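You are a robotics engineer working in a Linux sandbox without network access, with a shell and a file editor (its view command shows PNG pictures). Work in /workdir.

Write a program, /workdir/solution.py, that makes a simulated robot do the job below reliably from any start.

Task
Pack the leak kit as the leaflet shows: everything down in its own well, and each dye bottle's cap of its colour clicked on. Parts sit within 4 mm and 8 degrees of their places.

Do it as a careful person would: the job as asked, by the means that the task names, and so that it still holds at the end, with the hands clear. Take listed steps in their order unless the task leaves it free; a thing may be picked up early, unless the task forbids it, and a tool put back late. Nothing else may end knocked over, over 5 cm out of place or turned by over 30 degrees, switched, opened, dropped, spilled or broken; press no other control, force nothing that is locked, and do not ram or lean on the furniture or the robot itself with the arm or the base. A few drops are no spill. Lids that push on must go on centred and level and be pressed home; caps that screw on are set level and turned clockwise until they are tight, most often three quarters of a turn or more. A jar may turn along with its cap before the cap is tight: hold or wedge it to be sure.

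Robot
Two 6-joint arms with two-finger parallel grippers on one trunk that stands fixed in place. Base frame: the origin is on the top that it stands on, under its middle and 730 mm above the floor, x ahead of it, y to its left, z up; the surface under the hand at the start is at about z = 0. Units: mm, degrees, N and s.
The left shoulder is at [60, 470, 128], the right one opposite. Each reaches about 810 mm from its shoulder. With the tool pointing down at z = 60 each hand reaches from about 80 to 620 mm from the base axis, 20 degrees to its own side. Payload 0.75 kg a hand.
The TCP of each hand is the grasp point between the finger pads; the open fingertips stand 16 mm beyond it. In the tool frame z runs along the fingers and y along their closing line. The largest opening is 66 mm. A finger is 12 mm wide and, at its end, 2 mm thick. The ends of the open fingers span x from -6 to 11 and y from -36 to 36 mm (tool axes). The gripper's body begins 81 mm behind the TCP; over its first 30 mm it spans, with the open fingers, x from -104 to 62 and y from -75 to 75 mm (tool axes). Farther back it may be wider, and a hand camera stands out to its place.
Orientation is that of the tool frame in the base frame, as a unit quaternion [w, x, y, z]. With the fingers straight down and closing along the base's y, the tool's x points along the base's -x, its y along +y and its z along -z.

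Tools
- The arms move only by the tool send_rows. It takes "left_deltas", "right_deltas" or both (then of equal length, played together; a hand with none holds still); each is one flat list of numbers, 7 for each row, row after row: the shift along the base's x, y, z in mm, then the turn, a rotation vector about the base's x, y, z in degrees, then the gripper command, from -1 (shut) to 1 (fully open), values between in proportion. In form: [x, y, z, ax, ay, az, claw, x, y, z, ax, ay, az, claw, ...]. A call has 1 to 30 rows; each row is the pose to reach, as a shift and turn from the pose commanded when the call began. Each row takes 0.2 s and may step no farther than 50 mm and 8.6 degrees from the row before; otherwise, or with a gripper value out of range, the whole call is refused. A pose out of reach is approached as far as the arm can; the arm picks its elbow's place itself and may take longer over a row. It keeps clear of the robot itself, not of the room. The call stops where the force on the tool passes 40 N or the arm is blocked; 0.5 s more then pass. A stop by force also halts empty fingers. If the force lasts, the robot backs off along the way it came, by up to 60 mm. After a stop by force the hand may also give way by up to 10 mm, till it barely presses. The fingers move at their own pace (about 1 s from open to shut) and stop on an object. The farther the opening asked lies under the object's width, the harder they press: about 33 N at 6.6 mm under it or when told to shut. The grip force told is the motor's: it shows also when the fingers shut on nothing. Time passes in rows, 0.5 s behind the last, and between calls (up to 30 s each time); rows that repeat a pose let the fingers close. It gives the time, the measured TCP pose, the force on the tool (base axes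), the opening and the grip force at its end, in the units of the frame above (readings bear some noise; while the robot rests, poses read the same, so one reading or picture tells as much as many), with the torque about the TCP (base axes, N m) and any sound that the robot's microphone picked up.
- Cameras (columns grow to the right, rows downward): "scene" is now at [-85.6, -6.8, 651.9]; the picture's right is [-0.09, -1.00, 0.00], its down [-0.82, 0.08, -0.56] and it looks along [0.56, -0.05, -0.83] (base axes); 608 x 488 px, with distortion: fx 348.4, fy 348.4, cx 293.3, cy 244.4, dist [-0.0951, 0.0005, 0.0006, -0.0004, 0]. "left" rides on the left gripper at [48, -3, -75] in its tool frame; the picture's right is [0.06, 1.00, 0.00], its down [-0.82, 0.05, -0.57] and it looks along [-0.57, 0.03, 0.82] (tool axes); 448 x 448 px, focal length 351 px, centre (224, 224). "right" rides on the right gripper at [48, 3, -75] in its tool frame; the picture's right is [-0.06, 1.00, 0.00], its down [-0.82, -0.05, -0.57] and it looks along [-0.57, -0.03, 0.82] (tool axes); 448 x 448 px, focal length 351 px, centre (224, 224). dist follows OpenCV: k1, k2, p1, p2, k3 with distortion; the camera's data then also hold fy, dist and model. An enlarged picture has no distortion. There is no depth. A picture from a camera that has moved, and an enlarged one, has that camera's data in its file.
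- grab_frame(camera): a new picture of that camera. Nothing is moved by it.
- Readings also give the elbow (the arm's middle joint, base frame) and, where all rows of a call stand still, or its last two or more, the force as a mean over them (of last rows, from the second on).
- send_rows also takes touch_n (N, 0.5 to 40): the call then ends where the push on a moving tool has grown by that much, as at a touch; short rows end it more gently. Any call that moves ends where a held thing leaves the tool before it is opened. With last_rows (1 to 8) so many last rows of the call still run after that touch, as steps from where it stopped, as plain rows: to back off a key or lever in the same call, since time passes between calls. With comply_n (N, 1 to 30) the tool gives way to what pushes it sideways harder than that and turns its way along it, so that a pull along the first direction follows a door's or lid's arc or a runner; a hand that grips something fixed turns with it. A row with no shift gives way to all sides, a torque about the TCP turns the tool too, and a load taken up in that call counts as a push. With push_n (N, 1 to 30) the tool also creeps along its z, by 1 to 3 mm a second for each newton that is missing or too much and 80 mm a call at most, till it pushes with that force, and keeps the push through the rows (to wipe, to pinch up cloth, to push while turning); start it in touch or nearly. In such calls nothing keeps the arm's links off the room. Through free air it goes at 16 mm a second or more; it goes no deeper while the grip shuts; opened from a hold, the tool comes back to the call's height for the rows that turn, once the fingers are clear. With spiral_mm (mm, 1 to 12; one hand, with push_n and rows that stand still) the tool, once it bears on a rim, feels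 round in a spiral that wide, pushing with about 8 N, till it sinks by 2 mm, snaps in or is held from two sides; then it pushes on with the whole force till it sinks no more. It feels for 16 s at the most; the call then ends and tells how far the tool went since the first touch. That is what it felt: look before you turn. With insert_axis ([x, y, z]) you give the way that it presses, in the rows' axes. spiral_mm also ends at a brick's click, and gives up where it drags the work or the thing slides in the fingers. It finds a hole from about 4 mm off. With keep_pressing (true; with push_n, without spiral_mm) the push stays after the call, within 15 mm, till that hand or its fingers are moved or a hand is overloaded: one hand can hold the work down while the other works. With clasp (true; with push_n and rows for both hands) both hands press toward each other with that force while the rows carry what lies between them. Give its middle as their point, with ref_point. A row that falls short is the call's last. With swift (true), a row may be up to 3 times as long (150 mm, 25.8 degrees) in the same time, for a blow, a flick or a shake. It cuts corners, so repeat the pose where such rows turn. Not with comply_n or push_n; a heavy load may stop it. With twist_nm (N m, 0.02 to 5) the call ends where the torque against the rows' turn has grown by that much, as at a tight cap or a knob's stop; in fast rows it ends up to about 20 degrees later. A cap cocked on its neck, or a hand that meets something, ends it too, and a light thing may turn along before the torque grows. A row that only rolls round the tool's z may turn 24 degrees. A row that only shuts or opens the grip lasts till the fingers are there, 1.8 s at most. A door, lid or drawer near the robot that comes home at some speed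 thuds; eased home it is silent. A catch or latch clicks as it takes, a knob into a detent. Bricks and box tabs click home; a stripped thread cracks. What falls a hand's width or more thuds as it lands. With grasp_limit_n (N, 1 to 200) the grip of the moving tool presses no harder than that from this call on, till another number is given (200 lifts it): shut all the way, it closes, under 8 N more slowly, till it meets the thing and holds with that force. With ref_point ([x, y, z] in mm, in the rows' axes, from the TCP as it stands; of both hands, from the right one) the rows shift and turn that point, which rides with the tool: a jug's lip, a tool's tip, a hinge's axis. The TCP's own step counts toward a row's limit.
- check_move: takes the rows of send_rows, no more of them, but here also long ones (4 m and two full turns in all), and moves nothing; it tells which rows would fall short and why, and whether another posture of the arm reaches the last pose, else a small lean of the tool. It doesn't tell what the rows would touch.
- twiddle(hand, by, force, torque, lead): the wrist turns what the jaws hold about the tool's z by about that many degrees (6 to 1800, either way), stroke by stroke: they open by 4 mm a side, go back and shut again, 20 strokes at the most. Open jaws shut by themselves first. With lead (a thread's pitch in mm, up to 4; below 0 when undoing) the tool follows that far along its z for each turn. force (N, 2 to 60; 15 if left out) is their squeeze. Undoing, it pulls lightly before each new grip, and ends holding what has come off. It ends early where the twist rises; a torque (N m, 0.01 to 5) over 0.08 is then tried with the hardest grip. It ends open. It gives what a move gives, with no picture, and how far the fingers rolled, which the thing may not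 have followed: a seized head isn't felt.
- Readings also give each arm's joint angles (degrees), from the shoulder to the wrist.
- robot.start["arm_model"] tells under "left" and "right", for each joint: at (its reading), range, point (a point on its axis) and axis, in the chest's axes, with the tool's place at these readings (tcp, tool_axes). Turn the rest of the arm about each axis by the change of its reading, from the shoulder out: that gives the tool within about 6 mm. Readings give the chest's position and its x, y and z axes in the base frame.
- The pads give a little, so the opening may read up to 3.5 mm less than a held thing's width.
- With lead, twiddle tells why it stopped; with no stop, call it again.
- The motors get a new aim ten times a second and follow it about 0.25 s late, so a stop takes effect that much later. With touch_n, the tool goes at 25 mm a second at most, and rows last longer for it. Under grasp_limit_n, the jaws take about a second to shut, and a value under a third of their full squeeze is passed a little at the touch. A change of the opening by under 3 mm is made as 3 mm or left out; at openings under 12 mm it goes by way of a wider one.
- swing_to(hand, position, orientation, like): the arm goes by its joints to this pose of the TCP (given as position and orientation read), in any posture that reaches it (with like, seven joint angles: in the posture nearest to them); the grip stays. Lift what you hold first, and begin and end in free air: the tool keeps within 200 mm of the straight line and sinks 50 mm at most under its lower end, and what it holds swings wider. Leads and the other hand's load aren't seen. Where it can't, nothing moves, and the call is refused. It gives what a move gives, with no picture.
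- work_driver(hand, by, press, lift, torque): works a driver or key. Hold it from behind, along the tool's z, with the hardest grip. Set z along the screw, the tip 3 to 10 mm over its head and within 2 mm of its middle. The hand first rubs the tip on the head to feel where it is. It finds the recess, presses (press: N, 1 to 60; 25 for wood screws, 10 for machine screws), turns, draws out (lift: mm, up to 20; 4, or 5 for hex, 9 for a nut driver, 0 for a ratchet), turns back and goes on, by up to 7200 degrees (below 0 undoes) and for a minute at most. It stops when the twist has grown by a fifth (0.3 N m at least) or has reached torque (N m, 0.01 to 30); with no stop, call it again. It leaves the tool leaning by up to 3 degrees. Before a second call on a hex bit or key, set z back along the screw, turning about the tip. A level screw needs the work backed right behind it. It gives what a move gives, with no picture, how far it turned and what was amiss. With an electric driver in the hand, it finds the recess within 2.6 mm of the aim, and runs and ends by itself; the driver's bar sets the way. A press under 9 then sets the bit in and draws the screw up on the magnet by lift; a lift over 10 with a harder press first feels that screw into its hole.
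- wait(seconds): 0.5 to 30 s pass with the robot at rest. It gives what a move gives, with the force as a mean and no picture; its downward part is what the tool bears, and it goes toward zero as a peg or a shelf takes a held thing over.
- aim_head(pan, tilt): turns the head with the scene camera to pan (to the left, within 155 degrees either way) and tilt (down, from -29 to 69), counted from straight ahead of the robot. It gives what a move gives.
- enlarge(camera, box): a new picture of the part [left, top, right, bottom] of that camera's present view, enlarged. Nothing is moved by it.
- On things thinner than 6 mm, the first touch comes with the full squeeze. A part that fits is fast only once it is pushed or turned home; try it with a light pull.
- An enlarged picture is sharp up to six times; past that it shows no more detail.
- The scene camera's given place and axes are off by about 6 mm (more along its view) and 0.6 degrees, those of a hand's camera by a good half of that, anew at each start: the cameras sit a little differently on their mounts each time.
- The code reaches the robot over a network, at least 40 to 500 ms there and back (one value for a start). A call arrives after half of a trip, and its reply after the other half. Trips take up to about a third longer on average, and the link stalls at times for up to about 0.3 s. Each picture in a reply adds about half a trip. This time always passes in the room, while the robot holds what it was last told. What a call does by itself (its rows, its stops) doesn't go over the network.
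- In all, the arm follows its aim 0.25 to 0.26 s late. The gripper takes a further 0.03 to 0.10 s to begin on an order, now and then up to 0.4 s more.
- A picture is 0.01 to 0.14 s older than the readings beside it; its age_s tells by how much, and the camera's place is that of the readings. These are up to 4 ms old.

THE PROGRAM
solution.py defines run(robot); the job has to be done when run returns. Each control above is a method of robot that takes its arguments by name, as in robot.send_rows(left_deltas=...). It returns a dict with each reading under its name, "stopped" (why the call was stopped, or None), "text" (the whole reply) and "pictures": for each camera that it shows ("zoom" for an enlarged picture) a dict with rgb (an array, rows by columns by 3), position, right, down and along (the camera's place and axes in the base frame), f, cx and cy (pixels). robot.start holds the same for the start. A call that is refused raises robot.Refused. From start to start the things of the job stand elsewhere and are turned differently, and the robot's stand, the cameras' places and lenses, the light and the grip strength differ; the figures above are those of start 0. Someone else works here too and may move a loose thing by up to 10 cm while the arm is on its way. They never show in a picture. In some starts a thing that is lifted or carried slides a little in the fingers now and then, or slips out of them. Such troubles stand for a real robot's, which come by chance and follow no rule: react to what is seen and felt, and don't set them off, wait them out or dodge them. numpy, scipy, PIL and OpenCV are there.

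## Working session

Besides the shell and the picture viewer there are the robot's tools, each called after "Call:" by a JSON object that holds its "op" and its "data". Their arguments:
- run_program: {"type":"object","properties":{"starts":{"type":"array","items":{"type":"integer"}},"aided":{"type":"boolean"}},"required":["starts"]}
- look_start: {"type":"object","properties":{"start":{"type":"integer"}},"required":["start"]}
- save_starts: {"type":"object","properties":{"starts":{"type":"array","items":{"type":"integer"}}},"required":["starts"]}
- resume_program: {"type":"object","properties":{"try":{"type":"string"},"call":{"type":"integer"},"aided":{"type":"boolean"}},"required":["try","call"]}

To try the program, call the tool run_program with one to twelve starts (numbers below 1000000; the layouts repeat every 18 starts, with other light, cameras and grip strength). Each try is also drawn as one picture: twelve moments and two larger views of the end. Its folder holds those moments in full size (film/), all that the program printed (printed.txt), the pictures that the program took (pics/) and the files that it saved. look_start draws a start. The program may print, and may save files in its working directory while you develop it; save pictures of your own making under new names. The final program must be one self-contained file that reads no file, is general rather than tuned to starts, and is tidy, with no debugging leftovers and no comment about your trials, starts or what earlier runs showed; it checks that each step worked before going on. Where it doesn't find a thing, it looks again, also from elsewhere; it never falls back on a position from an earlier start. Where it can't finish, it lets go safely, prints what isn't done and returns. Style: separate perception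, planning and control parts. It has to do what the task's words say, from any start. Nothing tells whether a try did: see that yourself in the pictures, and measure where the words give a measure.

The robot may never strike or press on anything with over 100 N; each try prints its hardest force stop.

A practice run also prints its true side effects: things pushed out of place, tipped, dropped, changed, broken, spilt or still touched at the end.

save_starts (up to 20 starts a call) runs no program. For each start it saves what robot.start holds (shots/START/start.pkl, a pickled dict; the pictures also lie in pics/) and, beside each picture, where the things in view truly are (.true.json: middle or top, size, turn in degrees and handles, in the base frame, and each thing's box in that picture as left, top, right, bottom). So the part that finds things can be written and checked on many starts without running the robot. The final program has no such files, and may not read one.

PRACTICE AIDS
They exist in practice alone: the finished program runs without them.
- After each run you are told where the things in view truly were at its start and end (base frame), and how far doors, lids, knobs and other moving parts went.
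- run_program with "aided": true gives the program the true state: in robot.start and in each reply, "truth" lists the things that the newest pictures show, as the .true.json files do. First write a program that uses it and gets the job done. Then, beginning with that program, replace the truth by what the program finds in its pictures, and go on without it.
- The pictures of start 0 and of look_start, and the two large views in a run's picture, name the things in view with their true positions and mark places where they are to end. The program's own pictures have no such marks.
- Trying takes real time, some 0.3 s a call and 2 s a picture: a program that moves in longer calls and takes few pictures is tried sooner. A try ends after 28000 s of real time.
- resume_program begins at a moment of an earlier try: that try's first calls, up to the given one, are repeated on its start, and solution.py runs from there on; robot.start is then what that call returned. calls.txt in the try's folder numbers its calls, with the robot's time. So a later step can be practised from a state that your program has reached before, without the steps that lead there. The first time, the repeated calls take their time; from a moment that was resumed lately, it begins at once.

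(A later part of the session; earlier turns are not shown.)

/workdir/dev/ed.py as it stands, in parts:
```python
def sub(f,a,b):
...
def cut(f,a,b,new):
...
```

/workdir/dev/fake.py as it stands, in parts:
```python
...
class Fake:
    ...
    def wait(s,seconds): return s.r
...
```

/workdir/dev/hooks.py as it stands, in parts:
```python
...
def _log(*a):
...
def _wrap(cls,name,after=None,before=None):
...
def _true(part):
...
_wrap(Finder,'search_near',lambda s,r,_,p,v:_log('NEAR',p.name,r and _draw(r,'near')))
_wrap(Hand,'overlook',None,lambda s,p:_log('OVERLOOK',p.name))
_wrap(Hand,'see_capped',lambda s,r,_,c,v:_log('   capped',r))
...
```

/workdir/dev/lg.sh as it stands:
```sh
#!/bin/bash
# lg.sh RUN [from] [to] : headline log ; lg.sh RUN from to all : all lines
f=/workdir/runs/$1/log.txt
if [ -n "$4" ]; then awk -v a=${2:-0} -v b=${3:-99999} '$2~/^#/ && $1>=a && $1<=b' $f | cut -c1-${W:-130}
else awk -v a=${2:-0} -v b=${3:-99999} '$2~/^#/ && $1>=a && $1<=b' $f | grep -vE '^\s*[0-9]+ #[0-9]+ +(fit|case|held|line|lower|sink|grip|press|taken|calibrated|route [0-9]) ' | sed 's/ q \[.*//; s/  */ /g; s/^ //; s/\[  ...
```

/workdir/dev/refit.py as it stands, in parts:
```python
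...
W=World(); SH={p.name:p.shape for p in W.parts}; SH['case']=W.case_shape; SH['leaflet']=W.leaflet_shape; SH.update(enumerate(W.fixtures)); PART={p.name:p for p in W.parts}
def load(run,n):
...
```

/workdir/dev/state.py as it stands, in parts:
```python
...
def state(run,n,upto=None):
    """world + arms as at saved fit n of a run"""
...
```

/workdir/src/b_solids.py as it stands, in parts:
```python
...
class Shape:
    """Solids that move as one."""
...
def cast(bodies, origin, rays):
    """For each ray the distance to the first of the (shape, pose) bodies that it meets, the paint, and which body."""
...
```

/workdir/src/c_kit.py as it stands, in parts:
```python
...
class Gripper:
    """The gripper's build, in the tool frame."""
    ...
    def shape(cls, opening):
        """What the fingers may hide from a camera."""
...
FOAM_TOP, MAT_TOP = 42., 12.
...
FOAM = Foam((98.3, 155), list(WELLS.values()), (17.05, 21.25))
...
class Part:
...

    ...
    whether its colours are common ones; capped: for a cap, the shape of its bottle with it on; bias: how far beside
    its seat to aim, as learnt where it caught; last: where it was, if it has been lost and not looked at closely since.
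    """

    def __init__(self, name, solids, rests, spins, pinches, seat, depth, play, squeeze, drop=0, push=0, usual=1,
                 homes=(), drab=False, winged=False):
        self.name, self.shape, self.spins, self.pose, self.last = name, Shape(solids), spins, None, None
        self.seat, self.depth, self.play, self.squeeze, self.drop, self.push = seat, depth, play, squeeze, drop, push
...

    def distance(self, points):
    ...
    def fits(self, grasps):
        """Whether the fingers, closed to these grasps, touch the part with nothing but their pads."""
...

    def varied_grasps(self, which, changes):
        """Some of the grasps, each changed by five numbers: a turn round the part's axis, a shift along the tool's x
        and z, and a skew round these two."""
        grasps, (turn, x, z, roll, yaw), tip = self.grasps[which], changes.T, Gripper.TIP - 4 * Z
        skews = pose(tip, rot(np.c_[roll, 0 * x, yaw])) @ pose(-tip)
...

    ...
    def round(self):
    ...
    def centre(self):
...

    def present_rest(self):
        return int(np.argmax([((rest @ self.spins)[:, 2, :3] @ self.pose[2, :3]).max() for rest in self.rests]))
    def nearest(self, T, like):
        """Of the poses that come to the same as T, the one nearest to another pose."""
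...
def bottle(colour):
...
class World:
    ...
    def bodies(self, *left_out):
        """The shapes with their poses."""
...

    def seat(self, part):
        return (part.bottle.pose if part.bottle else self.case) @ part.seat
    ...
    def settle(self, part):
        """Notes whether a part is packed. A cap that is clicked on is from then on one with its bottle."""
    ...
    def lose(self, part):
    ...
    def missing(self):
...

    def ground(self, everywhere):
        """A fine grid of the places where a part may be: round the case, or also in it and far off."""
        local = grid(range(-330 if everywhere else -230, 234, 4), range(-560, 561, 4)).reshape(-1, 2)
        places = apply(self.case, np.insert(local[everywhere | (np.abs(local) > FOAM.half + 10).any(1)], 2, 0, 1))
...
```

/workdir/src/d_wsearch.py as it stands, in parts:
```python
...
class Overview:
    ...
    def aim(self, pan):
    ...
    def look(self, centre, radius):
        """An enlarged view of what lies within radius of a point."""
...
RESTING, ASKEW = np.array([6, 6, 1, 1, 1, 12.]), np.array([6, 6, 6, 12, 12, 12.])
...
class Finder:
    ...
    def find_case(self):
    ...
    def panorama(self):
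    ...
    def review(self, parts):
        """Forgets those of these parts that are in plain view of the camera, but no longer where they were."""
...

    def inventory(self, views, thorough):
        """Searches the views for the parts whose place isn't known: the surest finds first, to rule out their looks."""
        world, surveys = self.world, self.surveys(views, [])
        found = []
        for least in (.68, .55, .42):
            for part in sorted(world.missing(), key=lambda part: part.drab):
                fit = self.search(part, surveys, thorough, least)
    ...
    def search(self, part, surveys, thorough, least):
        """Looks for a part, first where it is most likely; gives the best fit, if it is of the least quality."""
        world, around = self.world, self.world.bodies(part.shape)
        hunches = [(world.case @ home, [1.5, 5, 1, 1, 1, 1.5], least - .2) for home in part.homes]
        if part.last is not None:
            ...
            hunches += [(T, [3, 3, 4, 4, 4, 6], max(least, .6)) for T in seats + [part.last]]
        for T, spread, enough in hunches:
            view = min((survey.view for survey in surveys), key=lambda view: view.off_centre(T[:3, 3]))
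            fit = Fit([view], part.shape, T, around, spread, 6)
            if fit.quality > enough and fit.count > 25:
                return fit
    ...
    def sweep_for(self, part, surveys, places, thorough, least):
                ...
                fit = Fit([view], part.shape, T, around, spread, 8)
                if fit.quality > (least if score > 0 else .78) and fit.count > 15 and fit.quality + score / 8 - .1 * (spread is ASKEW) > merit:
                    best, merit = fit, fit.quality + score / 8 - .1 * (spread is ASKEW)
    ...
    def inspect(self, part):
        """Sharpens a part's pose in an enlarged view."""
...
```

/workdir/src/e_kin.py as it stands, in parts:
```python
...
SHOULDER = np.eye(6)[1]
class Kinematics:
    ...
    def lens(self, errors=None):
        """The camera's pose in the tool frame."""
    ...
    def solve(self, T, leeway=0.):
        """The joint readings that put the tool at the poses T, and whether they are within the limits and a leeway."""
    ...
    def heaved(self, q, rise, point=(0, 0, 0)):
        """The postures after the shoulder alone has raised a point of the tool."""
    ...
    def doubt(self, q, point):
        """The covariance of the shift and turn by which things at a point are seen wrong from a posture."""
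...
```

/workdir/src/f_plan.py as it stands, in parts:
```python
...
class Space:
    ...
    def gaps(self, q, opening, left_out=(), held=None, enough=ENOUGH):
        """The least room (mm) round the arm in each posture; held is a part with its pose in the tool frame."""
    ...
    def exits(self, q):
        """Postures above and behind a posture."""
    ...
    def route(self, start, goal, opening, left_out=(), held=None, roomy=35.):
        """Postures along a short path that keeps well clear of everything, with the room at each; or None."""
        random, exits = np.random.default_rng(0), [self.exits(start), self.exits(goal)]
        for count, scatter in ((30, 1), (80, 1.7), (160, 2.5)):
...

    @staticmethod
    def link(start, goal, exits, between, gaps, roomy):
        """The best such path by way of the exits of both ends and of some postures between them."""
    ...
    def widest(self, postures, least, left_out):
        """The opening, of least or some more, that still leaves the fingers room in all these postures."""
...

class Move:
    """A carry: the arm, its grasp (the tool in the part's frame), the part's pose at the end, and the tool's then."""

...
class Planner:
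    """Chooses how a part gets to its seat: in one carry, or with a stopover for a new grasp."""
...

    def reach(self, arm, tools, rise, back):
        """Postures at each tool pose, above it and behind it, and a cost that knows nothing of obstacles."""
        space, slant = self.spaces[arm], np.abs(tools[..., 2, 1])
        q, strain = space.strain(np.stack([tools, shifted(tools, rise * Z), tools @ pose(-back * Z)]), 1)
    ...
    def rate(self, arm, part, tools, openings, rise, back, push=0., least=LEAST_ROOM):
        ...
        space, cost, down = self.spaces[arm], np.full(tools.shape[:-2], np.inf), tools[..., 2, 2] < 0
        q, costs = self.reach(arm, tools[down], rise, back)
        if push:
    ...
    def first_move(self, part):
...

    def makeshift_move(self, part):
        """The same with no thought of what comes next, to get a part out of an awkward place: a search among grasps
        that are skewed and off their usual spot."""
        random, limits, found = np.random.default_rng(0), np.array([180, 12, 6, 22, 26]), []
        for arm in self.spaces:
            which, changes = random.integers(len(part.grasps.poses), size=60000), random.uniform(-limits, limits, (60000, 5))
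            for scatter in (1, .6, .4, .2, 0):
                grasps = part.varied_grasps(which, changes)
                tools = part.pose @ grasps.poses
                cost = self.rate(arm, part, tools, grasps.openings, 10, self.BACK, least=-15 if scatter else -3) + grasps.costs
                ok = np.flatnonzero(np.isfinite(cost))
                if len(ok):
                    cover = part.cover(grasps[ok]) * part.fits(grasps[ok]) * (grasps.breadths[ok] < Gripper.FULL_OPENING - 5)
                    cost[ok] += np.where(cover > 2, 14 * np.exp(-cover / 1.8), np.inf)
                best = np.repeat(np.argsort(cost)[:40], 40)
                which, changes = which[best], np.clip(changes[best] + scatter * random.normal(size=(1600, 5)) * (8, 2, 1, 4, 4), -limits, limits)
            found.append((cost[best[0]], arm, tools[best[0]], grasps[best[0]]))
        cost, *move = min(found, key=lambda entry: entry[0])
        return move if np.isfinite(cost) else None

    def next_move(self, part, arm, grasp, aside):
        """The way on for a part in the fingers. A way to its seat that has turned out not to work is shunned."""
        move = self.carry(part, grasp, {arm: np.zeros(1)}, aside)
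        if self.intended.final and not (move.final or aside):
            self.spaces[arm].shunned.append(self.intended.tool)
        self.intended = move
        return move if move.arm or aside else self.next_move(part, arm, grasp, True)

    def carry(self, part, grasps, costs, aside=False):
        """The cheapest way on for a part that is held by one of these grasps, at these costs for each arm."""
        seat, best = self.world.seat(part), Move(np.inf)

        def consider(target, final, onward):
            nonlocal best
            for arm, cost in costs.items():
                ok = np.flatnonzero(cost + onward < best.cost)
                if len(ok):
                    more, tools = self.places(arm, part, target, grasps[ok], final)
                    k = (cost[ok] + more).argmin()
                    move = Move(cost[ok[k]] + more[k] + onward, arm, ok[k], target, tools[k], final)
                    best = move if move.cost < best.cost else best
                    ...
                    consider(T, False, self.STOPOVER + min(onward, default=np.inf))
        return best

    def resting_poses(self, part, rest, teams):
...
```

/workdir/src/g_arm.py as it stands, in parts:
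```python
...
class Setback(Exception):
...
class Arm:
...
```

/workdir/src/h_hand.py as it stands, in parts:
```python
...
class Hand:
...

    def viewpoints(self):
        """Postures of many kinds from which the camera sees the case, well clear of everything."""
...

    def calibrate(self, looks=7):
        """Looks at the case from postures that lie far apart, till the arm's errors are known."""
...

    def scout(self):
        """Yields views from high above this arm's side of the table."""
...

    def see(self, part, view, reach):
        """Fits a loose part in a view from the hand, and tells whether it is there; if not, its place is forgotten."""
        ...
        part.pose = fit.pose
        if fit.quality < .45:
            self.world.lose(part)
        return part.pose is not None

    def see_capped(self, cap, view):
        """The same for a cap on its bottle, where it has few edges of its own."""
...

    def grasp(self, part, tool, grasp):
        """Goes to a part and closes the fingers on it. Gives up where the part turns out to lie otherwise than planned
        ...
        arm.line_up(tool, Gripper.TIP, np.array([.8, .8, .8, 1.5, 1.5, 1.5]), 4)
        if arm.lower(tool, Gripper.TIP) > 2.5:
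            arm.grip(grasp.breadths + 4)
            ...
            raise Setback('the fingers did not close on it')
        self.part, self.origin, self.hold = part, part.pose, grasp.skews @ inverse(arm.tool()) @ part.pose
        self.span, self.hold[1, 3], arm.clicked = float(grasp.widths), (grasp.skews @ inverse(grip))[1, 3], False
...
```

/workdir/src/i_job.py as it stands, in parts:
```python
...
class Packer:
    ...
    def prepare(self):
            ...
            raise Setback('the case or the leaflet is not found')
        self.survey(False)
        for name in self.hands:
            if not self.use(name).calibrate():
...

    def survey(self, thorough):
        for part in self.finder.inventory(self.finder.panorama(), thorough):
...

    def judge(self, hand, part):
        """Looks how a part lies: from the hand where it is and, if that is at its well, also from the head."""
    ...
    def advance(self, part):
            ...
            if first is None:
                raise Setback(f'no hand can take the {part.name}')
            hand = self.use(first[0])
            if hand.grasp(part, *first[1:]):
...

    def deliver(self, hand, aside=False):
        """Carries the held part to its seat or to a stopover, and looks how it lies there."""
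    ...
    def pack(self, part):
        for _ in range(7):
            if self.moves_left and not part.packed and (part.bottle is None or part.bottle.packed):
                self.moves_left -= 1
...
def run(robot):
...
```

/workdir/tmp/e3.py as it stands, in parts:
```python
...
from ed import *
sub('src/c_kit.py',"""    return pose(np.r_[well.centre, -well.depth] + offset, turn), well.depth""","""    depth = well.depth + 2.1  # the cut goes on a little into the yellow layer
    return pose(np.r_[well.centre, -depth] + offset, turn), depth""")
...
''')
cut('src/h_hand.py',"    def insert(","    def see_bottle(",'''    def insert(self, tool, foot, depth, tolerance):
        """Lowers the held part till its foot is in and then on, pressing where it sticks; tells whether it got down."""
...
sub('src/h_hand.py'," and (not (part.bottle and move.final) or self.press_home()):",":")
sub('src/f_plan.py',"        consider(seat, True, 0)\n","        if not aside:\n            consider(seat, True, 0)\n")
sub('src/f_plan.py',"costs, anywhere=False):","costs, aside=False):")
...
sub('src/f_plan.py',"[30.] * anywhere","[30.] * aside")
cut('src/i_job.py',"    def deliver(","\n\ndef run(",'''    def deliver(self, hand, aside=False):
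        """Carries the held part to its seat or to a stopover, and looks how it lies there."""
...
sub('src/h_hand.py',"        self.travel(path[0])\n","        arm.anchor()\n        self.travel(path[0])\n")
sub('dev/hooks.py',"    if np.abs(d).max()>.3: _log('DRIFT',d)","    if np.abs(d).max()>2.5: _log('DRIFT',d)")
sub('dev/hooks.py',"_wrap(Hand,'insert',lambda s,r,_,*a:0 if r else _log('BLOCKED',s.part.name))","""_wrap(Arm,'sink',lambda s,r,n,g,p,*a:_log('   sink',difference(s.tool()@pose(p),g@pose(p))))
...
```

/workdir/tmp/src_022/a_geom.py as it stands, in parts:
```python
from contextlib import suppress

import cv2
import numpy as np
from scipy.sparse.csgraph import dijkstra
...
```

```bash
cd /workdir && cat > dev/e1.py <<'EOF'
from ed import *
f='src/f_plan.py'
cut(f,"        random, exits = np.random.default_rng(0), [self.exits(start)","    @staticmethod\n    def link",'''        random, exits, routes = np.random.default_rng(0), [self.exits(start), self.exits(goal)], []
        for count, scatter in ((30, 1), (80, 1.7), (160, 2.5)):
            between = start + (goal - start) * random.uniform(-.1, 1.1, (count, 6)) - np.outer(random.uniform(5, 35, count), SHOULDER)
            between = np.clip(between + scatter * random.normal(size=(count, 6)) * (8, 6, 10, 10, 12, 0), self.kin.LOW, self.kin.HIGH)
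            routes += filter(None, [self.link(start, goal, exits, between, lambda q: self.gaps(q, opening, left_out, held, roomy), roomy)])
            if routes and (routes[-1][1] < 10).sum() < 8:
                break
        return min(routes, key=lambda route: np.exp(-route[1] / 4).sum(), default=None)

''')
sub(f,'''    def next_move(self''','''    def rolling_move(self, part):
        """The arm, the tool's pose and the stroke for shut fingers to roll a lying part away from what it is stuck
        against; or None. The farther behind its top they touch it, the farther they get it."""
        axis, radius, found = part.pose[:3, 2], part.shape.high[0], []
        if not part.round or abs(axis[2]) > .3:
            return None
        way = max(np.outer((1, -1), unit(np.cross(Z, axis))), key=lambda way: self.world.room(part, shifted(part.pose, 6 * way)))
        bearing, lean, roll, behind, along = np.random.default_rng(0).uniform((0, 0, 0, .2, -.2), (360, 55, 360, 1.2, .2), (20000, 5)).T
        turns, normals = about(2, bearing) @ about(1, lean) @ about(2, roll) @ DOWN, np.outer(np.cos(behind), Z) - np.outer(np.sin(behind), way)
        fingers = Gripper.fingers(0)
        touching = fingers[np.einsum('nj,njk,mk->nm', normals, turns, fingers, optimize=True).argmin(1)]
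        tools = pose(part.centre() + np.outer(along * part.shape.reach, axis) + radius * normals, turns) @ pose(-touching)
        strokes = np.outer(2 * radius * (behind + .35), way)
        for arm in self.spaces:
            cost = np.where(touching[:, 2] < Gripper.TIP[2], np.inf, self.rate(arm, part, tools, 0, 10, self.BACK, least=-1) - 8 * behind)
            ok = np.flatnonzero(np.isfinite(cost))
            if len(ok):
                cost[ok] += self.rate(arm, part, shifted(tools[ok], strokes[ok]), 0, 10, 25)
            found.append((cost.min(), arm, tools[cost.argmin()], strokes[cost.argmin()]))
        cost, *move = min(found, key=lambda entry: entry[0])
        return move if np.isfinite(cost) else None

    def next_move(self''')

f='src/c_kit.py'
sub(f,'''    def seat(self, part):''','''    def room(self, part, T):
        """How far a part at this pose would be from all else but the ground."""
        return min(shape.distance(apply(inverse(place) @ T, part.skin), 25).min() for shape, place in self.bodies(part.shape, *self.fixtures[:2]))

    def in_sight(self, eye, points):
        """Whether nothing hides these points from an eye."""
        return cast(self.bodies(), eye, unit(points - eye))[0] > np.linalg.norm(points - eye, axis=1)

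    def seat(self, part):''')
sub(f,'''    def ground(self, everywhere):
        """A fine grid of the places where a part may be: round the case, or also in it and far off."""
        local = grid(range(-330 if everywhere else -230, 234, 4), range(-560, 561, 4)).reshape(-1, 2)''','''    def ground(self, everywhere, step=4):
        """A grid of the places where a part may be: round the case, or also in it and far off."""
        local = grid(range(-330 if everywhere else -230, 234, step), range(-560, 561, step)).reshape(-1, 2)''')
sub(f,'''last: where it was, if it has been lost and not looked at closely since.
''','''last: where it was, if it has been lost and not looked at closely since;
    misses: where a hand has looked for it in vain since it was last held.
''')
sub(f,"self.name, self.shape, self.spins, self.pose, self.last = name, Shape(solids), spins, None, None","self.name, self.shape, self.spins, self.pose, self.last, self.misses = name, Shape(solids), spins, None, None, []")
sub(f,'''    def present_rest(self):''','''    def doubt(self, T):
        """How much better a fit at this pose has to be, for the times that the part was not there after all."""
        return .15 * sum(np.linalg.norm(apply(T, [self.middle])[0] - miss) < 12 for miss in self.misses)

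    def present_rest(self):''')

f='src/d_wsearch.py'
sub(f,'''    def inventory(self, views, thorough):
        """Searches the views for the parts whose place isn't known: the surest finds first, to rule out their looks."""
        world, surveys = self.world, self.surveys(views, [])
        found = []
        for least in (.68, .55, .42):
''','''    def hideouts(self):
        """Places where a lost part may lie, and how likely it is at each: near the case, and out of the head's sight."""
        places = self.world.ground(True, 10) + 8 * Z
        hidden = ~self.world.in_sight(apply(self.overview.fix, [self.overview.whole['position']])[0], places)
        return places, (.04 + hidden) / (1 + (np.linalg.norm(places - self.world.case[:3, 3], axis=1) / 250) ** 2)

    def inventory(self, views, thorough, hopeful=False):
        """Searches the views for the parts whose place isn't known: the surest finds first, to rule out their looks,
        and if hopeful also poor ones."""
        world, surveys = self.world, self.surveys(views, [])
        found = []
        for least in (.68, .55, .42)[:2 + hopeful]:
''')
cut(f,"        hunches = [(world.case @ home","        for T, spread, enough in hunches",'''        hunches = [(world.case @ home, [1.5, 5, 1, 1, 1, 1.5], least - .2 if part.last is None else .6) for home in part.homes]
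        if part.last is not None:
            seats = [world.seat(part)] if part.bottle is None or part.bottle.pose is not None else []
            hunches += [(T, [3, 3, 4, 4, 4, 6], max(least, .6)) for T in seats + [part.last]]
''')
sub(f,"if fit.quality > enough and fit.count > 25:","if fit.quality - part.doubt(fit.pose) > enough and fit.count > 25:")
cut(f,"                if fit.quality > (least if score > 0","        return best\n","""                quality = fit.quality - part.doubt(fit.pose)
                if quality > (least if score > 0 else .78) and fit.count > 15 and quality + score / 8 - .1 * (spread is ASKEW) > merit:
                    best, merit = fit, quality + score / 8 - .1 * (spread is ASKEW)
""")

f='src/h_hand.py'
cut(f,"    def viewpoints(self):","    def calibrate(",'''    def outlooks(self, low, high):
        """Postures of many kinds with the tool in a box of the case's frame and the camera looking down, and its poses."""
        random = np.random.default_rng(0)
        places = apply(self.world.case, random.uniform(low, high, (1500, 3)))
        lean, sideways, roll = random.uniform((-5, -25, -150), (45, 25, 150), (1500, 3)).T
        bearing = heading((places - self.kin.shoulder).T)
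        q, strain = self.space.strain(pose(places, about(2, bearing) @ about(0, sideways) @ about(1, -lean) @ about(2, roll) @ DOWN))
        eyes = self.kin.tool(q) @ self.kin.lens()
        ok = (strain < .3) & (eyes[:, 2, 2] < -.6)
        return q[ok], eyes[ok]

    def viewpoints(self):
        """Those from which the camera sees the case, and the spots that it looks at."""
        postures, eyes = self.outlooks((-110, -170, 65), (90, 170, 130))
        spots = eyes[:, :3, 3] + eyes[:, :3, 2] * (FOAM_TOP - eyes[:, 2:3, 3]) / eyes[:, 2:3, 2]
        ok = (np.abs(apply(inverse(self.world.case), spots)[:, :2]) < (65, 125)).all(1)
        return postures[ok], spots[ok]

''')
cut(f,"    def scout(self):","    def see(self",'''    def scout(self, places, chances):
        """Yields views of the likeliest of these places, and lowers the chances of those that they show."""
        postures, eyes = self.outlooks((-150, -420, 80), (200, 420, 170))
        clear = self.space.gaps(postures, Gripper.FULL_OPENING) > 20
        postures, eyes = postures[clear][:200], eyes[clear][:200]
        local = apply(inverse(eyes), places)
        shown = ((np.abs(local[..., :2]) < .55 * local[..., 2:]) & (local[..., 2:] < 380)).all(-1) & (local[..., 1] < .3 * local[..., 2])
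        for eye, row in zip(eyes, shown):
            row[row] = self.world.in_sight(eye[:3, 3], places[row]) if row.any() else False
        for _ in range(5):
            best = (shown @ chances).argmax()
            chances[shown[best]] *= .15
            self.travel(postures[best])
            yield self.arm.look()

''')
sub(f,'''        if fit.quality < .45:
            self.world.lose(part)
        return part.pose is not None
''','''        if fit.quality < .45:
            part.misses.append(part.centre())
            self.world.lose(part)
        return part.pose is not None
''')
cut(f,"    def grasp(self, part, tool, grasp):","        if arm.lower(tool, Gripper.TIP) > 2.5:",'''    def approach(self, part, tool, opening):
        """Lines up the fingers, open so far or (unless shut) more, above a pose at a part. Gives that pose as set right
        by sight, or None where the part turns out to lie otherwise than planned for."""
        arm, world, grip, self.goal = self.arm, self.world, inverse(part.pose) @ tool, tool
        path = self.kin.solve(np.array([tool @ pose(-Planner.BACK * Z), tool @ pose(-22 * Z), shifted(tool, self.HOVER * Z), tool]))[0]
        arm.opening = opening and self.space.widest(path, opening, [part.shape])
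        arm.anchor()
        self.travel(path[0])
        for reach in (7, 3):
            before = part.pose
            if not self.see(part, self.register(part.centre()) if world.by_case(part) else arm.look(), reach):
                raise Setback('it is not where it was')
            part.pose = part.nearest(part.pose, before)
            tool = part.pose @ grip
            change = difference(tool, self.goal)
            if np.linalg.norm(change[:3]) > 7 or np.linalg.norm(change[3:]) > 12:
                return None
            arm.glide(tool @ pose(-22 * Z) if reach > 3 else self.kin.tool(self.kin.heaved(self.kin.solve(tool)[0], self.HOVER)))
        arm.line_up(tool, Gripper.TIP, np.array([.8, .8, .8, 1.5, 1.5, 1.5]), 4)
        return tool

    def roll(self, part, tool, stroke):
        """Rolls a lying part by a stroke of the shut fingers over its back."""
        arm, tool = self.arm, self.approach(part, tool, 0)
        if tool is not None:
            arm.lower(shifted(tool, -Z), Gripper.TIP, .8)
            arm.glide(shifted(arm.tool(), stroke - Z), 25)
            arm.heave(14)
            arm.glide(arm.tool() @ pose(-25 * Z))
            part.pose, self.goal = shifted(part.pose, stroke / 2), None

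    def grasp(self, part, tool, grasp):
        """Goes to a part and closes the fingers on it; tells whether it lay as planned for."""
        arm, grip = self.arm, inverse(part.pose) @ tool
        tool = self.approach(part, tool, grasp.openings)
        if tool is None:
            return False
''')
sub(f,"self.part, self.origin, self.hold = part, part.pose, grasp.skews","self.part, self.origin, part.misses, self.hold = part, part.pose, [], grasp.skews")
f='src/c_kit.py'
sub(f,'''    def room(self, part, T):''','''    def by_case(self, part):
        """Whether a part is in the case or close beside it."""
        return (np.abs(apply(inverse(self.case), [part.centre()])[0, :2]) < FOAM.half + 25).all()

    def room(self, part, T):''')

f='src/i_job.py'
sub(f,"        self.survey(False)\n","        self.survey(thorough=False, hopeful=True)\n")
cut(f,"    def survey(self, thorough):","    def judge(",'''    def survey(self, thorough, hopeful):
        """Looks from the head for the parts that are missing, with the hands out of the way."""
        self.park()
        for part in self.finder.inventory(self.finder.panorama(), thorough, hopeful):
            self.finder.inspect(part)

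    def scout(self, part):
        """Looks for a part from the hands."""
        places, chances = self.finder.hideouts()
        for name in self.hands:
            for view in self.use(name).scout(places, chances):
                if part in self.finder.inventory([view], True):
                    return

    def locate(self, part):
        """Checks that the loose parts still lie where they did, and looks for those that don't: from the head, and
        for the part that is wanted now also from the hands."""
        self.finder.review([other for other in self.world.parts if other.pose is not None and not other.packed])
        if self.world.missing():
            self.survey(thorough=True, hopeful=False)
        if part.pose is None:
            self.scout(part)
        if part.pose is None:
            self.survey(thorough=True, hopeful=True)
        if part.pose is None:
            raise Setback(f'the {part.name} is not found')

''')
sub(f,'''                raise Setback(f'no hand can take the {part.name}')
            hand =''','''                return self.dislodge(part)
            hand =''')
sub(f,'''    def deliver(self''','''    def dislodge(self, part):
        """Rolls a part that no hand can take into the open."""
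        move = self.planner.rolling_move(part)
        if move is None:
            raise Setback(f'no hand can take the {part.name}')
        hand = self.use(move[0])
        hand.roll(part, *move[1:])
        self.judge(hand, part)

    def deliver(self''')
sub(f,"        for _ in range(7):\n            if self.moves_left","        for _ in range(9):\n            if self.moves_left")
f='dev/hooks.py'
sub(f,"_wrap(Hand,'overlook'","_wrap(Hand,'roll',lambda s,r,_,p,*a:_log('  rolled',_true(p)),lambda s,p,T,st:_log('ROLL',p.name,s.arm.name,p.centre(),st,'z',T[:3,2]*100,'y',T[:3,1]*100,_true(p)))\n_wrap(Packer,'scout',None,lambda s,p:_log('SCOUT',p.name))\n_wrap(Hand,'overlook'")
EOF
cd dev && python3 e1.py && sed -n '/^def cast/,/^$/p' ../src/b_solids.py; cat ../src/a_geom.py | sed -n 20,95p; cat x1.py | head -30
```

```text
def cast(bodies, origin, rays):
    """For each ray the distance to the first of the (shape, pose) bodies that it meets, the paint, and which body."""
    depth = np.full(len(rays), np.inf)
    paint, which = np.full(len(rays), PAINT['unknown']), np.full(len(rays), -1)
    for k, (shape, T) in enumerate(bodies):
        start, ways = (origin - T[:3, 3]) @ T[:3, :3], rays @ T[:3, :3]
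        to_middle = shape.middle - start
        near = np.flatnonzero(to_middle @ to_middle - (ways @ to_middle) ** 2 < shape.reach ** 2)
        for solid in shape.solids if len(near) else ():
            t, met = solid.hit(start, ways[near])
            first = t < depth[near]
            index = near[first]
            depth[index], paint[index], which[index] = t[first], met[first] if np.ndim(met) else met, k
    return depth, paint, which
def about(axis, degrees):
    """Rotation matrices round one of the three axes, for an array of angles."""
    a = np.radians(degrees)
    i, j = (axis + 1) % 3, (axis + 2) % 3
    out = np.zeros(np.shape(a) + (3, 3))
    out[..., axis, axis] = 1
    out[..., i, i] = out[..., j, j] = np.cos(a)
    out[..., j, i], out[..., i, j] = np.sin(a), -np.sin(a)
    return out


def rotvec(matrix):
    return np.degrees(Rotation.from_matrix(matrix[..., :3, :3]).as_rotvec())


def pose(position=(0, 0, 0), turn=np.eye(3)):
    position, turn = np.asarray(position, float), np.asarray(turn, float)
    out = np.zeros(np.broadcast_shapes(position.shape[:-1], turn.shape[:-2]) + (4, 4))
    out[..., :3, :3], out[..., :3, 3], out[..., 3, 3] = turn, position, 1
    return out


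def inverse(T):
    back = np.swapaxes(T[..., :3, :3], -1, -2)
    return pose(-(back @ T[..., :3, 3:])[..., 0], back)


def apply(T, points):
    return np.asarray(points, float) @ np.swapaxes(T[..., :3, :3], -1, -2) + T[..., None, :3, 3]


def shifted(T, shift):
    return pose(T[..., :3, 3] + shift, T[..., :3, :3])


def turned(T, turn, about):
    """T turned about a point that is given in the same frame as T."""
    return pose(about + turn @ (T[:3, 3] - about), turn @ T[:3, :3])


def spin(axis, degrees):
    return pose(turn=about(axis, degrees))


def twist(six):
    return pose(six[:3], rot(six[3:]))


def difference(A, B):
    """The shift and the turn (rotation vector) from pose B to pose A."""
    return np.concatenate([A[..., :3, 3] - B[..., :3, 3], rotvec(A @ inverse(B))], -1)


def grid(xs, ys):
    return np.stack(np.meshgrid(xs, ys), -1).astype(float)


def unit(v):
    return v / (np.linalg.norm(v, axis=-1, keepdims=True) + 1e-12)


def wrap(angle, period=360):
    return (angle + period / 2) % period - period / 2


def angle_between(a, b):
    return np.degrees(np.arccos(np.clip((unit(a) * unit(b)).sum(-1), -1, 1)))


def swing(a, b):
    """The least rotation that takes direction a to direction b."""
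    return rot(unit(np.cross(a, b)) * angle_between(a, b))


def heading(v):
    return np.degrees(np.arctan2(v[1], v[0]))
def _main(robot):
    P=Packer(robot); P.attempt(P.prepare)
    for k in (10,13,11,14,12,15): P.pack(P.world.parts[k])
    P.attempt(P.check)
```

Call:
{"op": "save_starts", "data": {"starts": [32]}}

```text
shots/32: start.pkl, pics/000_scene.true.json, pics/000_right.true.json, pics/000_left.true.json
```

```bash
cd /workdir && W=170 dev/lg.sh 024_start32 560 680 all | grep -vE " (line|lower|sink|stray) " | cut -c1-150 | head -50; sed -n 470,482p runs/024_start32/calls.txt | cut -c1-150
```

```text
 561 #397    both d138 q0.92/303 d139 q0.92/303 [ 0.   0.   0.  -0.   0.1 -0. ]
 561 #397 PACKED bell [ 1.   0.8  0.5 -0.3 -0.1 -0. ] TRUE [-10.2  13.1  -0.5] tilt 0 yaw 145.0
 561 #400 TAKE long rod right [618.  -69.2  26.2] tilt 33 w 14.10 q [ 30.7  59.5  36.   23.2  58.7 111.8]
 569 #403    fit long rod d140 q0.95/81 [-2.3  1.9  0.1 -0.2 -0.  -0.1]
 571 #405    fit long rod d141 q0.91/85 [ 0.   0.1  0.5 -0.1 -0.  -0.1]
 575 #408    grip 0.00 -> 12.60 32.50
 575 #408   taken True TRUE [-10.7  13.3  -0.8] tilt 2 yaw 90.0
 577 #410    held d142 q0.93/103 [-0.1  0.1  1.2  0.  -0.5  0.1] w 12.60 
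 577 #410 SET long rod final cost 10.87 tilt 31 lift 10.0 q [ 39.7  48.2  52.4  27.8  61.9 123.1]
 580 #411 STOPPED stopped in row 6 (right hand): the held thing left the tool; the commanded pose is now the measured one
 580 #411 SETBACK stopped in row 6 (right hand): the held thing left the tool; the commanded pose is now the measured one
 588 #420 FOUND [('long rod', [616.0, -68.0, 26.0])] missing [] 2.01
 588 #421    fit long rod d143 q0.16/137 [-0.7 -0.  -0.1 -0.3  0.  -0.2]
 588 #421 TAKE long rod right [616.4 -68.3  25.8] tilt 33 w 14.10 q [ 31.3  59.7  35.2  22.6  59.  -67. ]
 597 #424    fit long rod d144 q0.16/102 [-0.9  0.9  0.2  0.2 -0.   1.7]
 597 #424    fit long rod d145 q0.14/83 [  0.6  -4.8  -4.1 -11.6   0.   -3.4]
 597 #424 NEAR long rod None
 597 #424 SETBACK it is not where it was
 604 #431 FOUND [('long rod', [616.0, -68.0, 26.0])] missing [] 1.93
 604 #432    fit long rod d146 q0.17/135 [-0.6 -0.1 -0.1 -0.3  0.  -0.3]
 604 #432 TAKE long rod right [616.4 -68.3  25.9] tilt 25 w 14.10 q [ 32.8  62.4  27.5  11.   67.7 120.8]
 613 #435    fit long rod d147 q0.27/73 [-0.7  0.  -0.1  0.  -0.   0.5]
 613 #435    fit long rod d148 q0.33/81 [-2.1 -0.1  0.4 -4.1  0.   0.5]
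 613 #435 NEAR long rod None
 613 #435 SETBACK it is not where it was
 619 #442 FOUND [('long rod', [616.0, -68.0, 26.0])] missing [] 1.88
 619 #443    fit long rod d149 q0.17/135 [-0.6 -0.1 -0.1 -0.3  0.  -0.2]
 619 #443 TAKE long rod right [616.4 -68.3  25.8] tilt 33 w 14.10 q [ 32.   62.5  30.2  21.8  60.8 114.7]
 628 #446    fit long rod d150 q0.22/116 [-0.3 -0.3 -0.5 -0.2  0.  -0. ]
 628 #446    fit long rod d151 q0.27/128 [-2.  -0.4 -0.6 -2.8  0.  -2.9]
 628 #446 NEAR long rod None
 628 #446 SETBACK it is not where it was
 634 #453 FOUND [('long rod', [616.0, -68.0, 26.0])] missing [] 1.96
 634 #454    fit long rod d152 q0.17/135 [-0.6 -0.1 -0.1 -0.2  0.  -0.1]
 634 #454 TAKE long rod right [616.4 -68.2  25.9] tilt 25 w 14.10 q [ 31.7  58.5  35.1  11.7  64.2 119. ]
 643 #457    fit long rod d153 q0.32/76 [-1.1 -1.7 -0.  -0.1  0.   0.1]
 643 #457    fit long rod d154 q0.35/83 [-2.  -1.8  0.8 -3.1  0.  -0.1]
 643 #457 NEAR long rod None
 643 #457 SETBACK it is not where it was
 649 #464 FOUND [('long rod', [616.0, -68.0, 26.0])] missing [] 1.66
 649 #465    fit long rod d155 q0.18/137 [-0.5 -0.1 -0.1 -0.1  0.  -0.1]
 649 #465 TAKE long rod right [616.4 -68.3  25.8] tilt 25 w 14.10 q [ 32.1  59.5  32.8  11.4  65.4 -60.4]
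 658 #468    fit long rod d156 q0.18/127 [-1.6  1.8  0.2 -0.  -0.   1. ]
 658 #468    fit long rod d157 q0.28/122 [-0.7 -8.2 -5.5 -5.1 -0.   1. ]
 658 #468 NEAR long rod None
 658 #468 SETBACK it is not where it was
 664 #475 FOUND [('long rod', [616.0, -68.0, 26.0])] missing [] 2.05
 664 #476    fit long rod d158 q0.18/137 [-0.5 -0.1 -0.1 -0.2  0.  -0.1]
 664 #476 TAKE long rod right [616.4 -68.3  25.9] tilt 33 w 14.10 q [ 32.4  63.5  27.6  21.3  62.1 -64.3]
 674 #479    fit long rod d159 q0.11/73 [-0.2 -0.1 -0.  -0.  -0.   0.4]
470 659.1 s enlarge
471 659.4 s enlarge
472 664.5 s send_rows
473 664.6 s enlarge
474 664.9 s enlarge
475 665.1 s enlarge
476 667.4 s enlarge
477 669.4 s swing_to
478 674.5 s send_rows
479 674.6 s grab_frame
480 675.0 s enlarge
481 675.2 s enlarge
482 675.4 s enlarge
```

```bash
cd /workdir && cat > dev/restore.py <<'EOF'
import re
def _restore(robot,run,n):
    robot.start=pickle.load(open('/workdir/shots/%s/start.pkl'%run.split('start')[1],'rb'))
    P=Packer(robot); W=P.world; d=pickle.load(open(f'/workdir/runs/{run}/f{n:04d}.pkl','rb')); now=robot.wait(seconds=.5); by={p.name:p for p in W.parts}
    for l in open(f'/workdir/runs/{run}/log.txt'):
        m=re.search(r'calibrated (\w+) \d+ \[(.*)\]',l)
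        if m:
            k=P.hands[m[1]].kin; k.errors=np.array(m[2].split(),float); k.covariance=k.covariance*.004; k.sightings=[0]*7
    W.case=d['case']
    for key,T in d['around']+[(d['shape'],d['pose'])]:
        if key=='leaflet': W.leaflet=T
        if isinstance(key,str) and key in by: by[key].pose=T
    for p in list(W.parts):
        if p.pose is not None and p.bottle is None: W.settle(p)
    for h in P.hands.values(): h.arm.reading=now; h.arm.opening=66. if h.arm.width()>20 else 30.; h.arm.anchor()
    P.park(); P.finder.overview.aim(0); case=W.case; P.finder.find_case(); P.finder.overview.fix=case@inverse(W.case)@P.finder.overview.fix; W.case=case
    return P,by
EOF
cat > dev/x3.py <<'EOF'
exec(open('/workdir/dev/restore.py').read())
def _main(robot):
    P,by=_restore(robot,'024_start32',142); P.world.lose(by['long rod'])
    P.pack(by['long rod'])
EOF
cat > dev/v.py <<'EOF'
from state import *
d,arms,P=state('024_start32',142); p=PART['long rod']
for y in (-120,-60,0,30,80):
  p.pose=W.case@pose([109.3,y,-23],about(0,-90)); t=time.time()
  a=P.first_move(p); b=P.makeshift_move(p); t1=time.time(); m=P.rolling_move(p); print(y,p.centre().round(),a is not None,b is not None,m and (m[0],m[1][:3,1:3].T.round(2).tolist(),m[2].round(1)),round(t1-t,1),round(time.time()-t1,1))
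for gap in (2,4,6,8,10,14):
  p.pose=W.case@pose([109.3+gap,30,-23],about(0,-90)); a=P.first_move(p); b=a or P.makeshift_move(p); print(gap,a is not None,b and (b[1][:3,1:3].T.round(2).tolist(),rotvec(b[2].skews).round()))
EOF
cd dev && timeout 500 python3 v.py
```

```text
-120 [ 554. -203.   19.] False True None 2.3 1.1
-60 [ 554. -143.   19.] False False None 1.5 0.8
0 [554. -83.  19.] False False None 1.6 0.5
30 [554. -53.  19.] False False None 1.6 0.5
80 [554.  -3.  19.] False False None 2.0 0.3
2 False None
4 False None
6 False None
8 False None
10 False None
14 False ([[0.89, -0.36, -0.28], [-0.08, 0.49, -0.87]], array([-4.,  0., 22.]))
```

```bash
cd /workdir && cat > dev/v.py <<'EOF'
from state import *
d,arms,P=state('024_start32',142); p=PART['long rod']; print(W.case[:3,3])
for cx,cy in ((445,-83),(483,0),(433,0)):
 W0=W.case; mv=pose([cx-W0[0,3],cy-W0[1,3],0]); W.case=mv@W0
 for q in W.parts:
    if q.pose is not None: q.pose=mv@q.pose
 for y in (-60,0,60):
  p.pose=W.case@pose([109.3,y,-23],about(0,-90)); axis=p.pose[:3,2]; way=X; radius=7.05; best=[]
  bearing, lean, roll, behind, along = np.random.default_rng(0).uniform((0, 0, 0, -.3, -.9), (360, 75, 360, 1., .9), (150000, 5)).T
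  turns, normals = about(2, bearing) @ about(1, lean) @ about(2, roll) @ DOWN, np.outer(np.cos(behind), Z) - np.outer(np.sin(behind), way)
  fingers = Gripper.fingers(0)
  touching = fingers[np.einsum('nj,njk,mk->nm', normals, turns, fingers, optimize=True).argmin(1)]
  tools = pose(p.centre() + np.outer(along * 66, axis) + radius * normals, turns) @ pose(-touching)
  for h,S in P.spaces.items():
    q,c=S.strain(tools,0); ok=np.flatnonzero(np.isfinite(c)&(touching[:,2]>15)&(tools[:,0,2]<.1))
    if not len(ok): continue
    g=np.concatenate([S.gaps(q[k],0,[p.shape]) for k in np.array_split(ok,len(ok)//1000+1)]); ok=ok[g>-1]
    if len(ok): k=ok[behind[ok].argmax()]; best.append((h,len(ok),round(np.degrees(behind[k])),round(along[k],1),tools[k][:3,1:3].T.round(2).tolist()))
  print(cx,cy,y,best)
EOF
cd dev && timeout 500 python3 v.py
```

```text
[444.79 -82.85  42.  ]
445 -83 -60 [('right', 745, 10, np.float64(-0.9), [[-0.9, -0.29, 0.33], [-0.44, 0.65, -0.62]])]
445 -83 0 [('right', 97, 2, np.float64(0.4), [[-0.19, 0.8, 0.57], [-0.07, 0.57, -0.82]])]
445 -83 60 [('left', 7, -8, np.float64(0.8), [[0.61, 0.39, -0.68], [-0.22, -0.74, -0.63]]), ('right', 4, -8, np.float64(-0.8), [[-0.35, 0.7, 0.62], [-0.11, 0.63, -0.77]])]
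483 0 -60 [('right', 2, -5, np.float64(-0.7), [[-0.29, 0.68, 0.67], [-0.09, 0.68, -0.73]])]
483 0 0 []
483 0 60 [('left', 19, 6, np.float64(0.6), [[0.3, 0.72, -0.63], [-0.13, -0.62, -0.77]])]
433 0 -60 [('left', 3, 1, np.float64(0.9), [[0.34, 0.48, -0.81], [-0.19, -0.81, -0.56]]), ('right', 93, 2, np.float64(0.4), [[-0.19, 0.8, 0.57], [-0.07, 0.57, -0.82]])]
433 0 0 [('left', 41, 6, np.float64(0.6), [[0.3, 0.72, -0.63], [-0.13, -0.62, -0.77]]), ('right', 4, -8, np.float64(-0.8), [[-0.35, 0.7, 0.62], [-0.11, 0.63, -0.77]])]
433 0 60 [('left', 405, 6, np.float64(0.4), [[-0.5, -0.54, 0.67], [-0.35, -0.59, -0.73]])]
```

```bash
cd /workdir && for r in runs/02[1-4]_*; do grep -B12 -A3 "STOPPED.*left the tool" $r/log.txt | grep -E "TAKE|STOPPED|FOUND" | awk -v r=$r '{ if ($3=="TAKE") t=$0; else if ($3=="STOPPED") {s=$7; printf "%s | %s | row %s", r, substr(t,10,62), s} else if ($3=="FOUND" && s!="") {print " | " substr($0,10,90); s=""} }'; done | sed 's/runs\///; s/  */ /g'
```

```text
021_start10 | TAKE green bottle right [347.5 -32.6 77.5] tilt 10 w 28.20 q | row 7 | FOUND [('green bottle', [406.0, 8.0, 56.0])] missing [] 0.73
022_start13 | 6 TAKE narrowest bung left [429.3 -8. 51.8] tilt 16 w 17.00 | row 1runs/022_start4 | TAKE narrow bung left [419.2 -64.4 51.6] tilt 24 w 17.00 q [ | row 2runs/022_start4 | TAKE narrow bung left [421.9 -63.6 51.7] tilt 24 w 17.00 q [ | row 3runs/023_start13 | TAKE bell right [ 535.6 -385.6 38.1] tilt 38 w 15.80 q [ 23 | row 1runs/023_start14 | TAKE wide bung right [ 281. -373.6 24.8] tilt 10 w 17.00 q | row 9 | FOUND [('wide bung', [202.0, -515.0, 21.0])] missing [] 1.73
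023_start4 | TAKE pack left [627. 308.5 29.7] tilt 20 w 28.00 q [ 12.1 | row 5 | FOUND [('pack', [632.0, 305.0, 30.0])] missing [] 1.11
023_start7 | TAKE torch right [601.9 -56.9 31.5] tilt 33 w 23.90 q [ 31. | row 6 | FOUND [('torch', [601.0, -46.0, 31.0])] missing [] 0.35
024_start21 | 0 TAKE gauge right [ 389.7 -243.4 26.1] tilt 0 w 51.20 q [ 3 | row 4 | 8 FOUND [('gauge', [395.0, -236.0, 25.0])] missing [] 1.78
024_start26 | TAKE pack left [574.7 370.1 29.8] tilt 0 w 28.00 q [10.4 37. | row 6 | FOUND [('pack', [617.0, 343.0, 26.0])] missing [] 2.35
024_start32 | TAKE pack left [485.9 268. 29.8] tilt 1 w 42.00 q [ 24.1 | row 8 | FOUND [('pack', [496.0, 254.0, 30.0])] missing [] 1.40
024_start32 | TAKE long rod right [618. -69.2 26.2] tilt 33 w 14.10 q [ 3 | row 6 | FOUND [('long rod', [616.0, -68.0, 26.0])] missing [] 2.01
024_start34 | TAKE green bottle left [680.6 210.1 47.9] tilt 31 w 28.20 q | row 9 | FOUND [('green bottle', [622.0, 126.0, 48.0])] missing [] 0.71
```

```bash
cd /workdir && cat > dev/e1.py <<'EOF'
from ed import *
f='src/f_plan.py'
sub(f,'''class Move:
''','''def evolve(rate, low, high, scatter):
    """A random search for numbers between low and high that closes in on the best; rate gives the costs of rows of
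    numbers, strictly or leniently. Gives the least cost, and its row."""
    random = np.random.default_rng(0)
    rows = random.uniform(low, high, (60000, len(low)))
    for share in (1, .6, .4, .2):
        best = np.repeat(rows[np.argsort(rate(rows, False))[:40]], 40, 0)
        rows = np.clip(best + share * random.normal(size=best.shape) * scatter, low, high)
    costs = rate(rows, True)
    return costs.min(), rows[[costs.argmin()]]


class Move:
''')
sub(f,'''    def reach(self, arm, tools, rise, back):
        """Postures at each tool pose, above it and behind it, and a cost that knows nothing of obstacles."""
        space, slant = self.spaces[arm], np.abs(tools[..., 2, 1])''','''    def reach(self, arm, tools, rise, back, gripping=True):
        """Postures at each tool pose, above it and behind it, and a cost that knows nothing of obstacles."""
        space, slant = self.spaces[arm], np.abs(tools[..., 2, 1]) * gripping''')
sub(f,"q, costs = self.reach(arm, tools[down], rise, back)","q, costs = self.reach(arm, tools[down], rise, back, np.any(openings))")
cut(f,"    def makeshift_move(self, part):","    def next_move(self",'''    def makeshift_move(self, part):
        """The same with no thought of what comes next, to get a part out of an awkward place: a search among grasps
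        that are skewed and off their usual spot."""
        def rate(arm, rows, strict):
            grasps = part.varied_grasps(rows)
            cost = self.rate(arm, part, part.pose @ grasps.poses, grasps.openings, 10, self.BACK, least=-3 if strict else -15) + grasps.costs
            ok = np.flatnonzero(np.isfinite(cost))
            if len(ok):
                cover = part.cover(grasps[ok]) * part.fits(grasps[ok]) * (grasps.breadths[ok] < Gripper.FULL_OPENING - 5)
                cost[ok] += np.where(cover > 2, 14 * np.exp(-cover / 1.8), np.inf)
            return cost

        limits = np.array([180, 12, 6, 22, 26])
        low, high = np.r_[0, -limits], np.r_[len(part.grasps.poses), limits]
        cost, row, arm = min((evolve(partial(rate, arm), low, high, (0, 8, 2, 1, 4, 4)) + (arm,) for arm in self.spaces), key=itemgetter(0))
        grasp = part.varied_grasps(row)[0]
        return (arm, part.pose @ grasp.poses, grasp) if np.isfinite(cost) else None

    def rolling_move(self, part):
        """The arm, the tool's pose and the stroke for shut fingertips to roll a lying part away from what it is stuck
        against; or None. The farther behind its top they touch it, the farther they get it."""
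        axis, radius, fingers, last = part.pose[:3, 2], part.shape.high[0], Gripper.fingers(0), -.95
        if not part.round or abs(axis[2]) > .3:
            return None
        way = max(np.outer((1, -1), unit(np.cross(Z, axis))), key=lambda way: self.world.room(part, shifted(part.pose, 6 * way)))

        def strokes(rows):
            bearing, lean, roll, along, behind = rows.T
            turns = about(2, bearing) @ about(1, lean) @ about(2, roll - bearing) @ DOWN
            first, end = (np.outer(np.cos(angle), Z) - np.outer(np.sin(angle), way) for angle in (behind, last))
            touching = fingers[((first[:, None] @ turns)[:, 0] @ fingers.T).argmin(1)]
            tools = pose(part.centre() + np.outer(along, axis) + radius * first, turns) @ pose(-touching)
            return tools, radius * (end - first + np.outer(behind - last, way)), touching[:, 2] == Gripper.TIP[2]

        def rate(arm, rows, strict):
            tools, shifts, by_tip = strokes(rows)
            cost = sum(self.rate(arm, part, T, 0, 10, self.BACK, least=-2 if strict else -15) for T in (tools, shifted(tools, shifts)))
            return np.where(by_tip, cost - 14 * rows[:, 4] + 2 * (rows[:, 3] / part.shape.reach) ** 2, np.inf)

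        half = .3 * (part.shape.high - part.shape.low)[2]
        low, high = (-180, 0, -180, -half, -.5), (180, 60, 180, half, 1.1)
        cost, row, arm = min((evolve(partial(rate, arm), low, high, (6, 4, 10, 6, .12)) + (arm,) for arm in self.spaces), key=itemgetter(0))
        tools, shifts, _ = strokes(row)
        return (arm, tools[0], shifts[0]) if np.isfinite(cost) else None

''')
f='src/c_kit.py'
sub(f,'''    def varied_grasps(self, which, changes):
        """Some of the grasps, each changed by five numbers: a turn round the part's axis, a shift along the tool's x
        and z, and a skew round these two."""
        grasps, (turn, x, z, roll, yaw), tip = self.grasps[which], changes.T, Gripper.TIP - 4 * Z''','''    def varied_grasps(self, rows):
        """A grasp for each row of six numbers: one of the usual ones, changed by a turn round the part's axis, a shift
        along the tool's x and z, and a skew round these two."""
        (which, turn, x, z, roll, yaw), tip = rows.T, Gripper.TIP - 4 * Z
        grasps = self.grasps[which.astype(int)]''')
sub('src/a_geom.py',"from contextlib import suppress\n","from contextlib import suppress\nfrom functools import partial\nfrom operator import itemgetter\n")
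f='src/h_hand.py'
sub(f,'''            arm.lower(shifted(tool, -Z), Gripper.TIP, .8)
            arm.glide(shifted(arm.tool(), stroke - Z), 25)
''','''            arm.lower(shifted(tool, -Z), Gripper.TIP, .8)
            arm.follow(self.kin.solve(shifted(arm.tool(), np.outer((0, .5, 1), stroke) - 3 * Z))[0], 15)
''')
EOF
cd dev && python3 e1.py && cat > v.py <<'EOF'
from state import *
d,arms,P=state('024_start32',142); p=PART['long rod']
for cx,cy in ((445,-83),(483,0)):
 W0=W.case; mv=pose([cx-W0[0,3],cy-W0[1,3],0]); W.case=mv@W0
 for q in W.parts:
    if q.pose is not None: q.pose=mv@q.pose
 for y in (0,40):
  for gap in (0,5,12,20,30):
   p.pose=W.case@pose([109.3+gap,y,-23],about(0,-90)); t=time.time()
   a=P.first_move(p); b=a or P.makeshift_move(p); t1=time.time(); m=None if b else P.rolling_move(p); print(cx,y,gap,a is not None,b is not None,m and (m[0],m[1][:3,1:3].T.round(2).tolist(),m[2].round(1)),round(t1-t,1),round(time.time()-t1,1),flush=True)
EOF
timeout 550 python3 v.py
```

```text
445 0 0 False False ('right', [[-0.2, 0.83, 0.52], [-0.1, 0.51, -0.85]], array([12.4,  0. , -2.9])) 1.5 8.4
445 0 5 False False ('right', [[-0.39, 0.75, 0.53], [-0.05, 0.56, -0.83]], array([15. ,  0. , -2.8])) 1.6 9.1
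445 0 12 False True None 2.0 0.0
445 0 20 False True None 2.3 0.0
445 0 30 True True None 0.9 0.0
445 40 0 False False ('right', [[-0.26, 0.75, 0.61], [-0.09, 0.61, -0.79]], array([ 9.7,  0. , -2.8])) 2.0 9.0
445 40 5 False False ('right', [[-0.38, 0.73, 0.57], [-0.03, 0.61, -0.79]], array([15.4,  0. , -2.8])) 2.4 8.8
445 40 12 False False ('right', [[-0.36, 0.85, 0.39], [0.18, 0.47, -0.86]], array([17.1,  0. , -2.6])) 2.1 6.6
445 40 20 False True None 2.2 0.0
445 40 30 False True None 2.2 0.0
483 0 0 False False None 0.8 5.2
483 0 5 False False ('left', [[0.41, 0.75, -0.52], [0.11, -0.61, -0.78]], array([10.2,  0. , -2.9])) 1.0 4.9
483 0 12 False False ('left', [[0.41, 0.82, -0.4], [0.23, -0.51, -0.83]], array([18. ,  0. , -2.4])) 1.2 5.1
483 0 20 False False ('left', [[0.41, 0.83, -0.37], [0.3, -0.51, -0.8]], array([19.3,  0. , -2.1])) 1.3 4.0
483 0 30 False False ('left', [[0.21, 0.9, -0.38], [0.3, -0.42, -0.85]], array([-21.9,  -0. ,  -1.3])) 1.2 3.2
483 40 0 False False ('left', [[0.23, 0.8, -0.56], [0.0, -0.57, -0.82]], array([10.5,  0. , -2.9])) 0.9 4.8
483 40 5 False False ('left', [[0.34, 0.73, -0.6], [0.01, -0.64, -0.77]], array([13.8,  0. , -2.9])) 1.0 4.6
483 40 12 False False ('left', [[0.34, 0.84, -0.41], [0.19, -0.49, -0.85]], array([17.1,  0. , -2.6])) 1.1 5.8
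483 40 20 False True None 1.3 0.0
483 40 30 False True None 1.3 0.0
```

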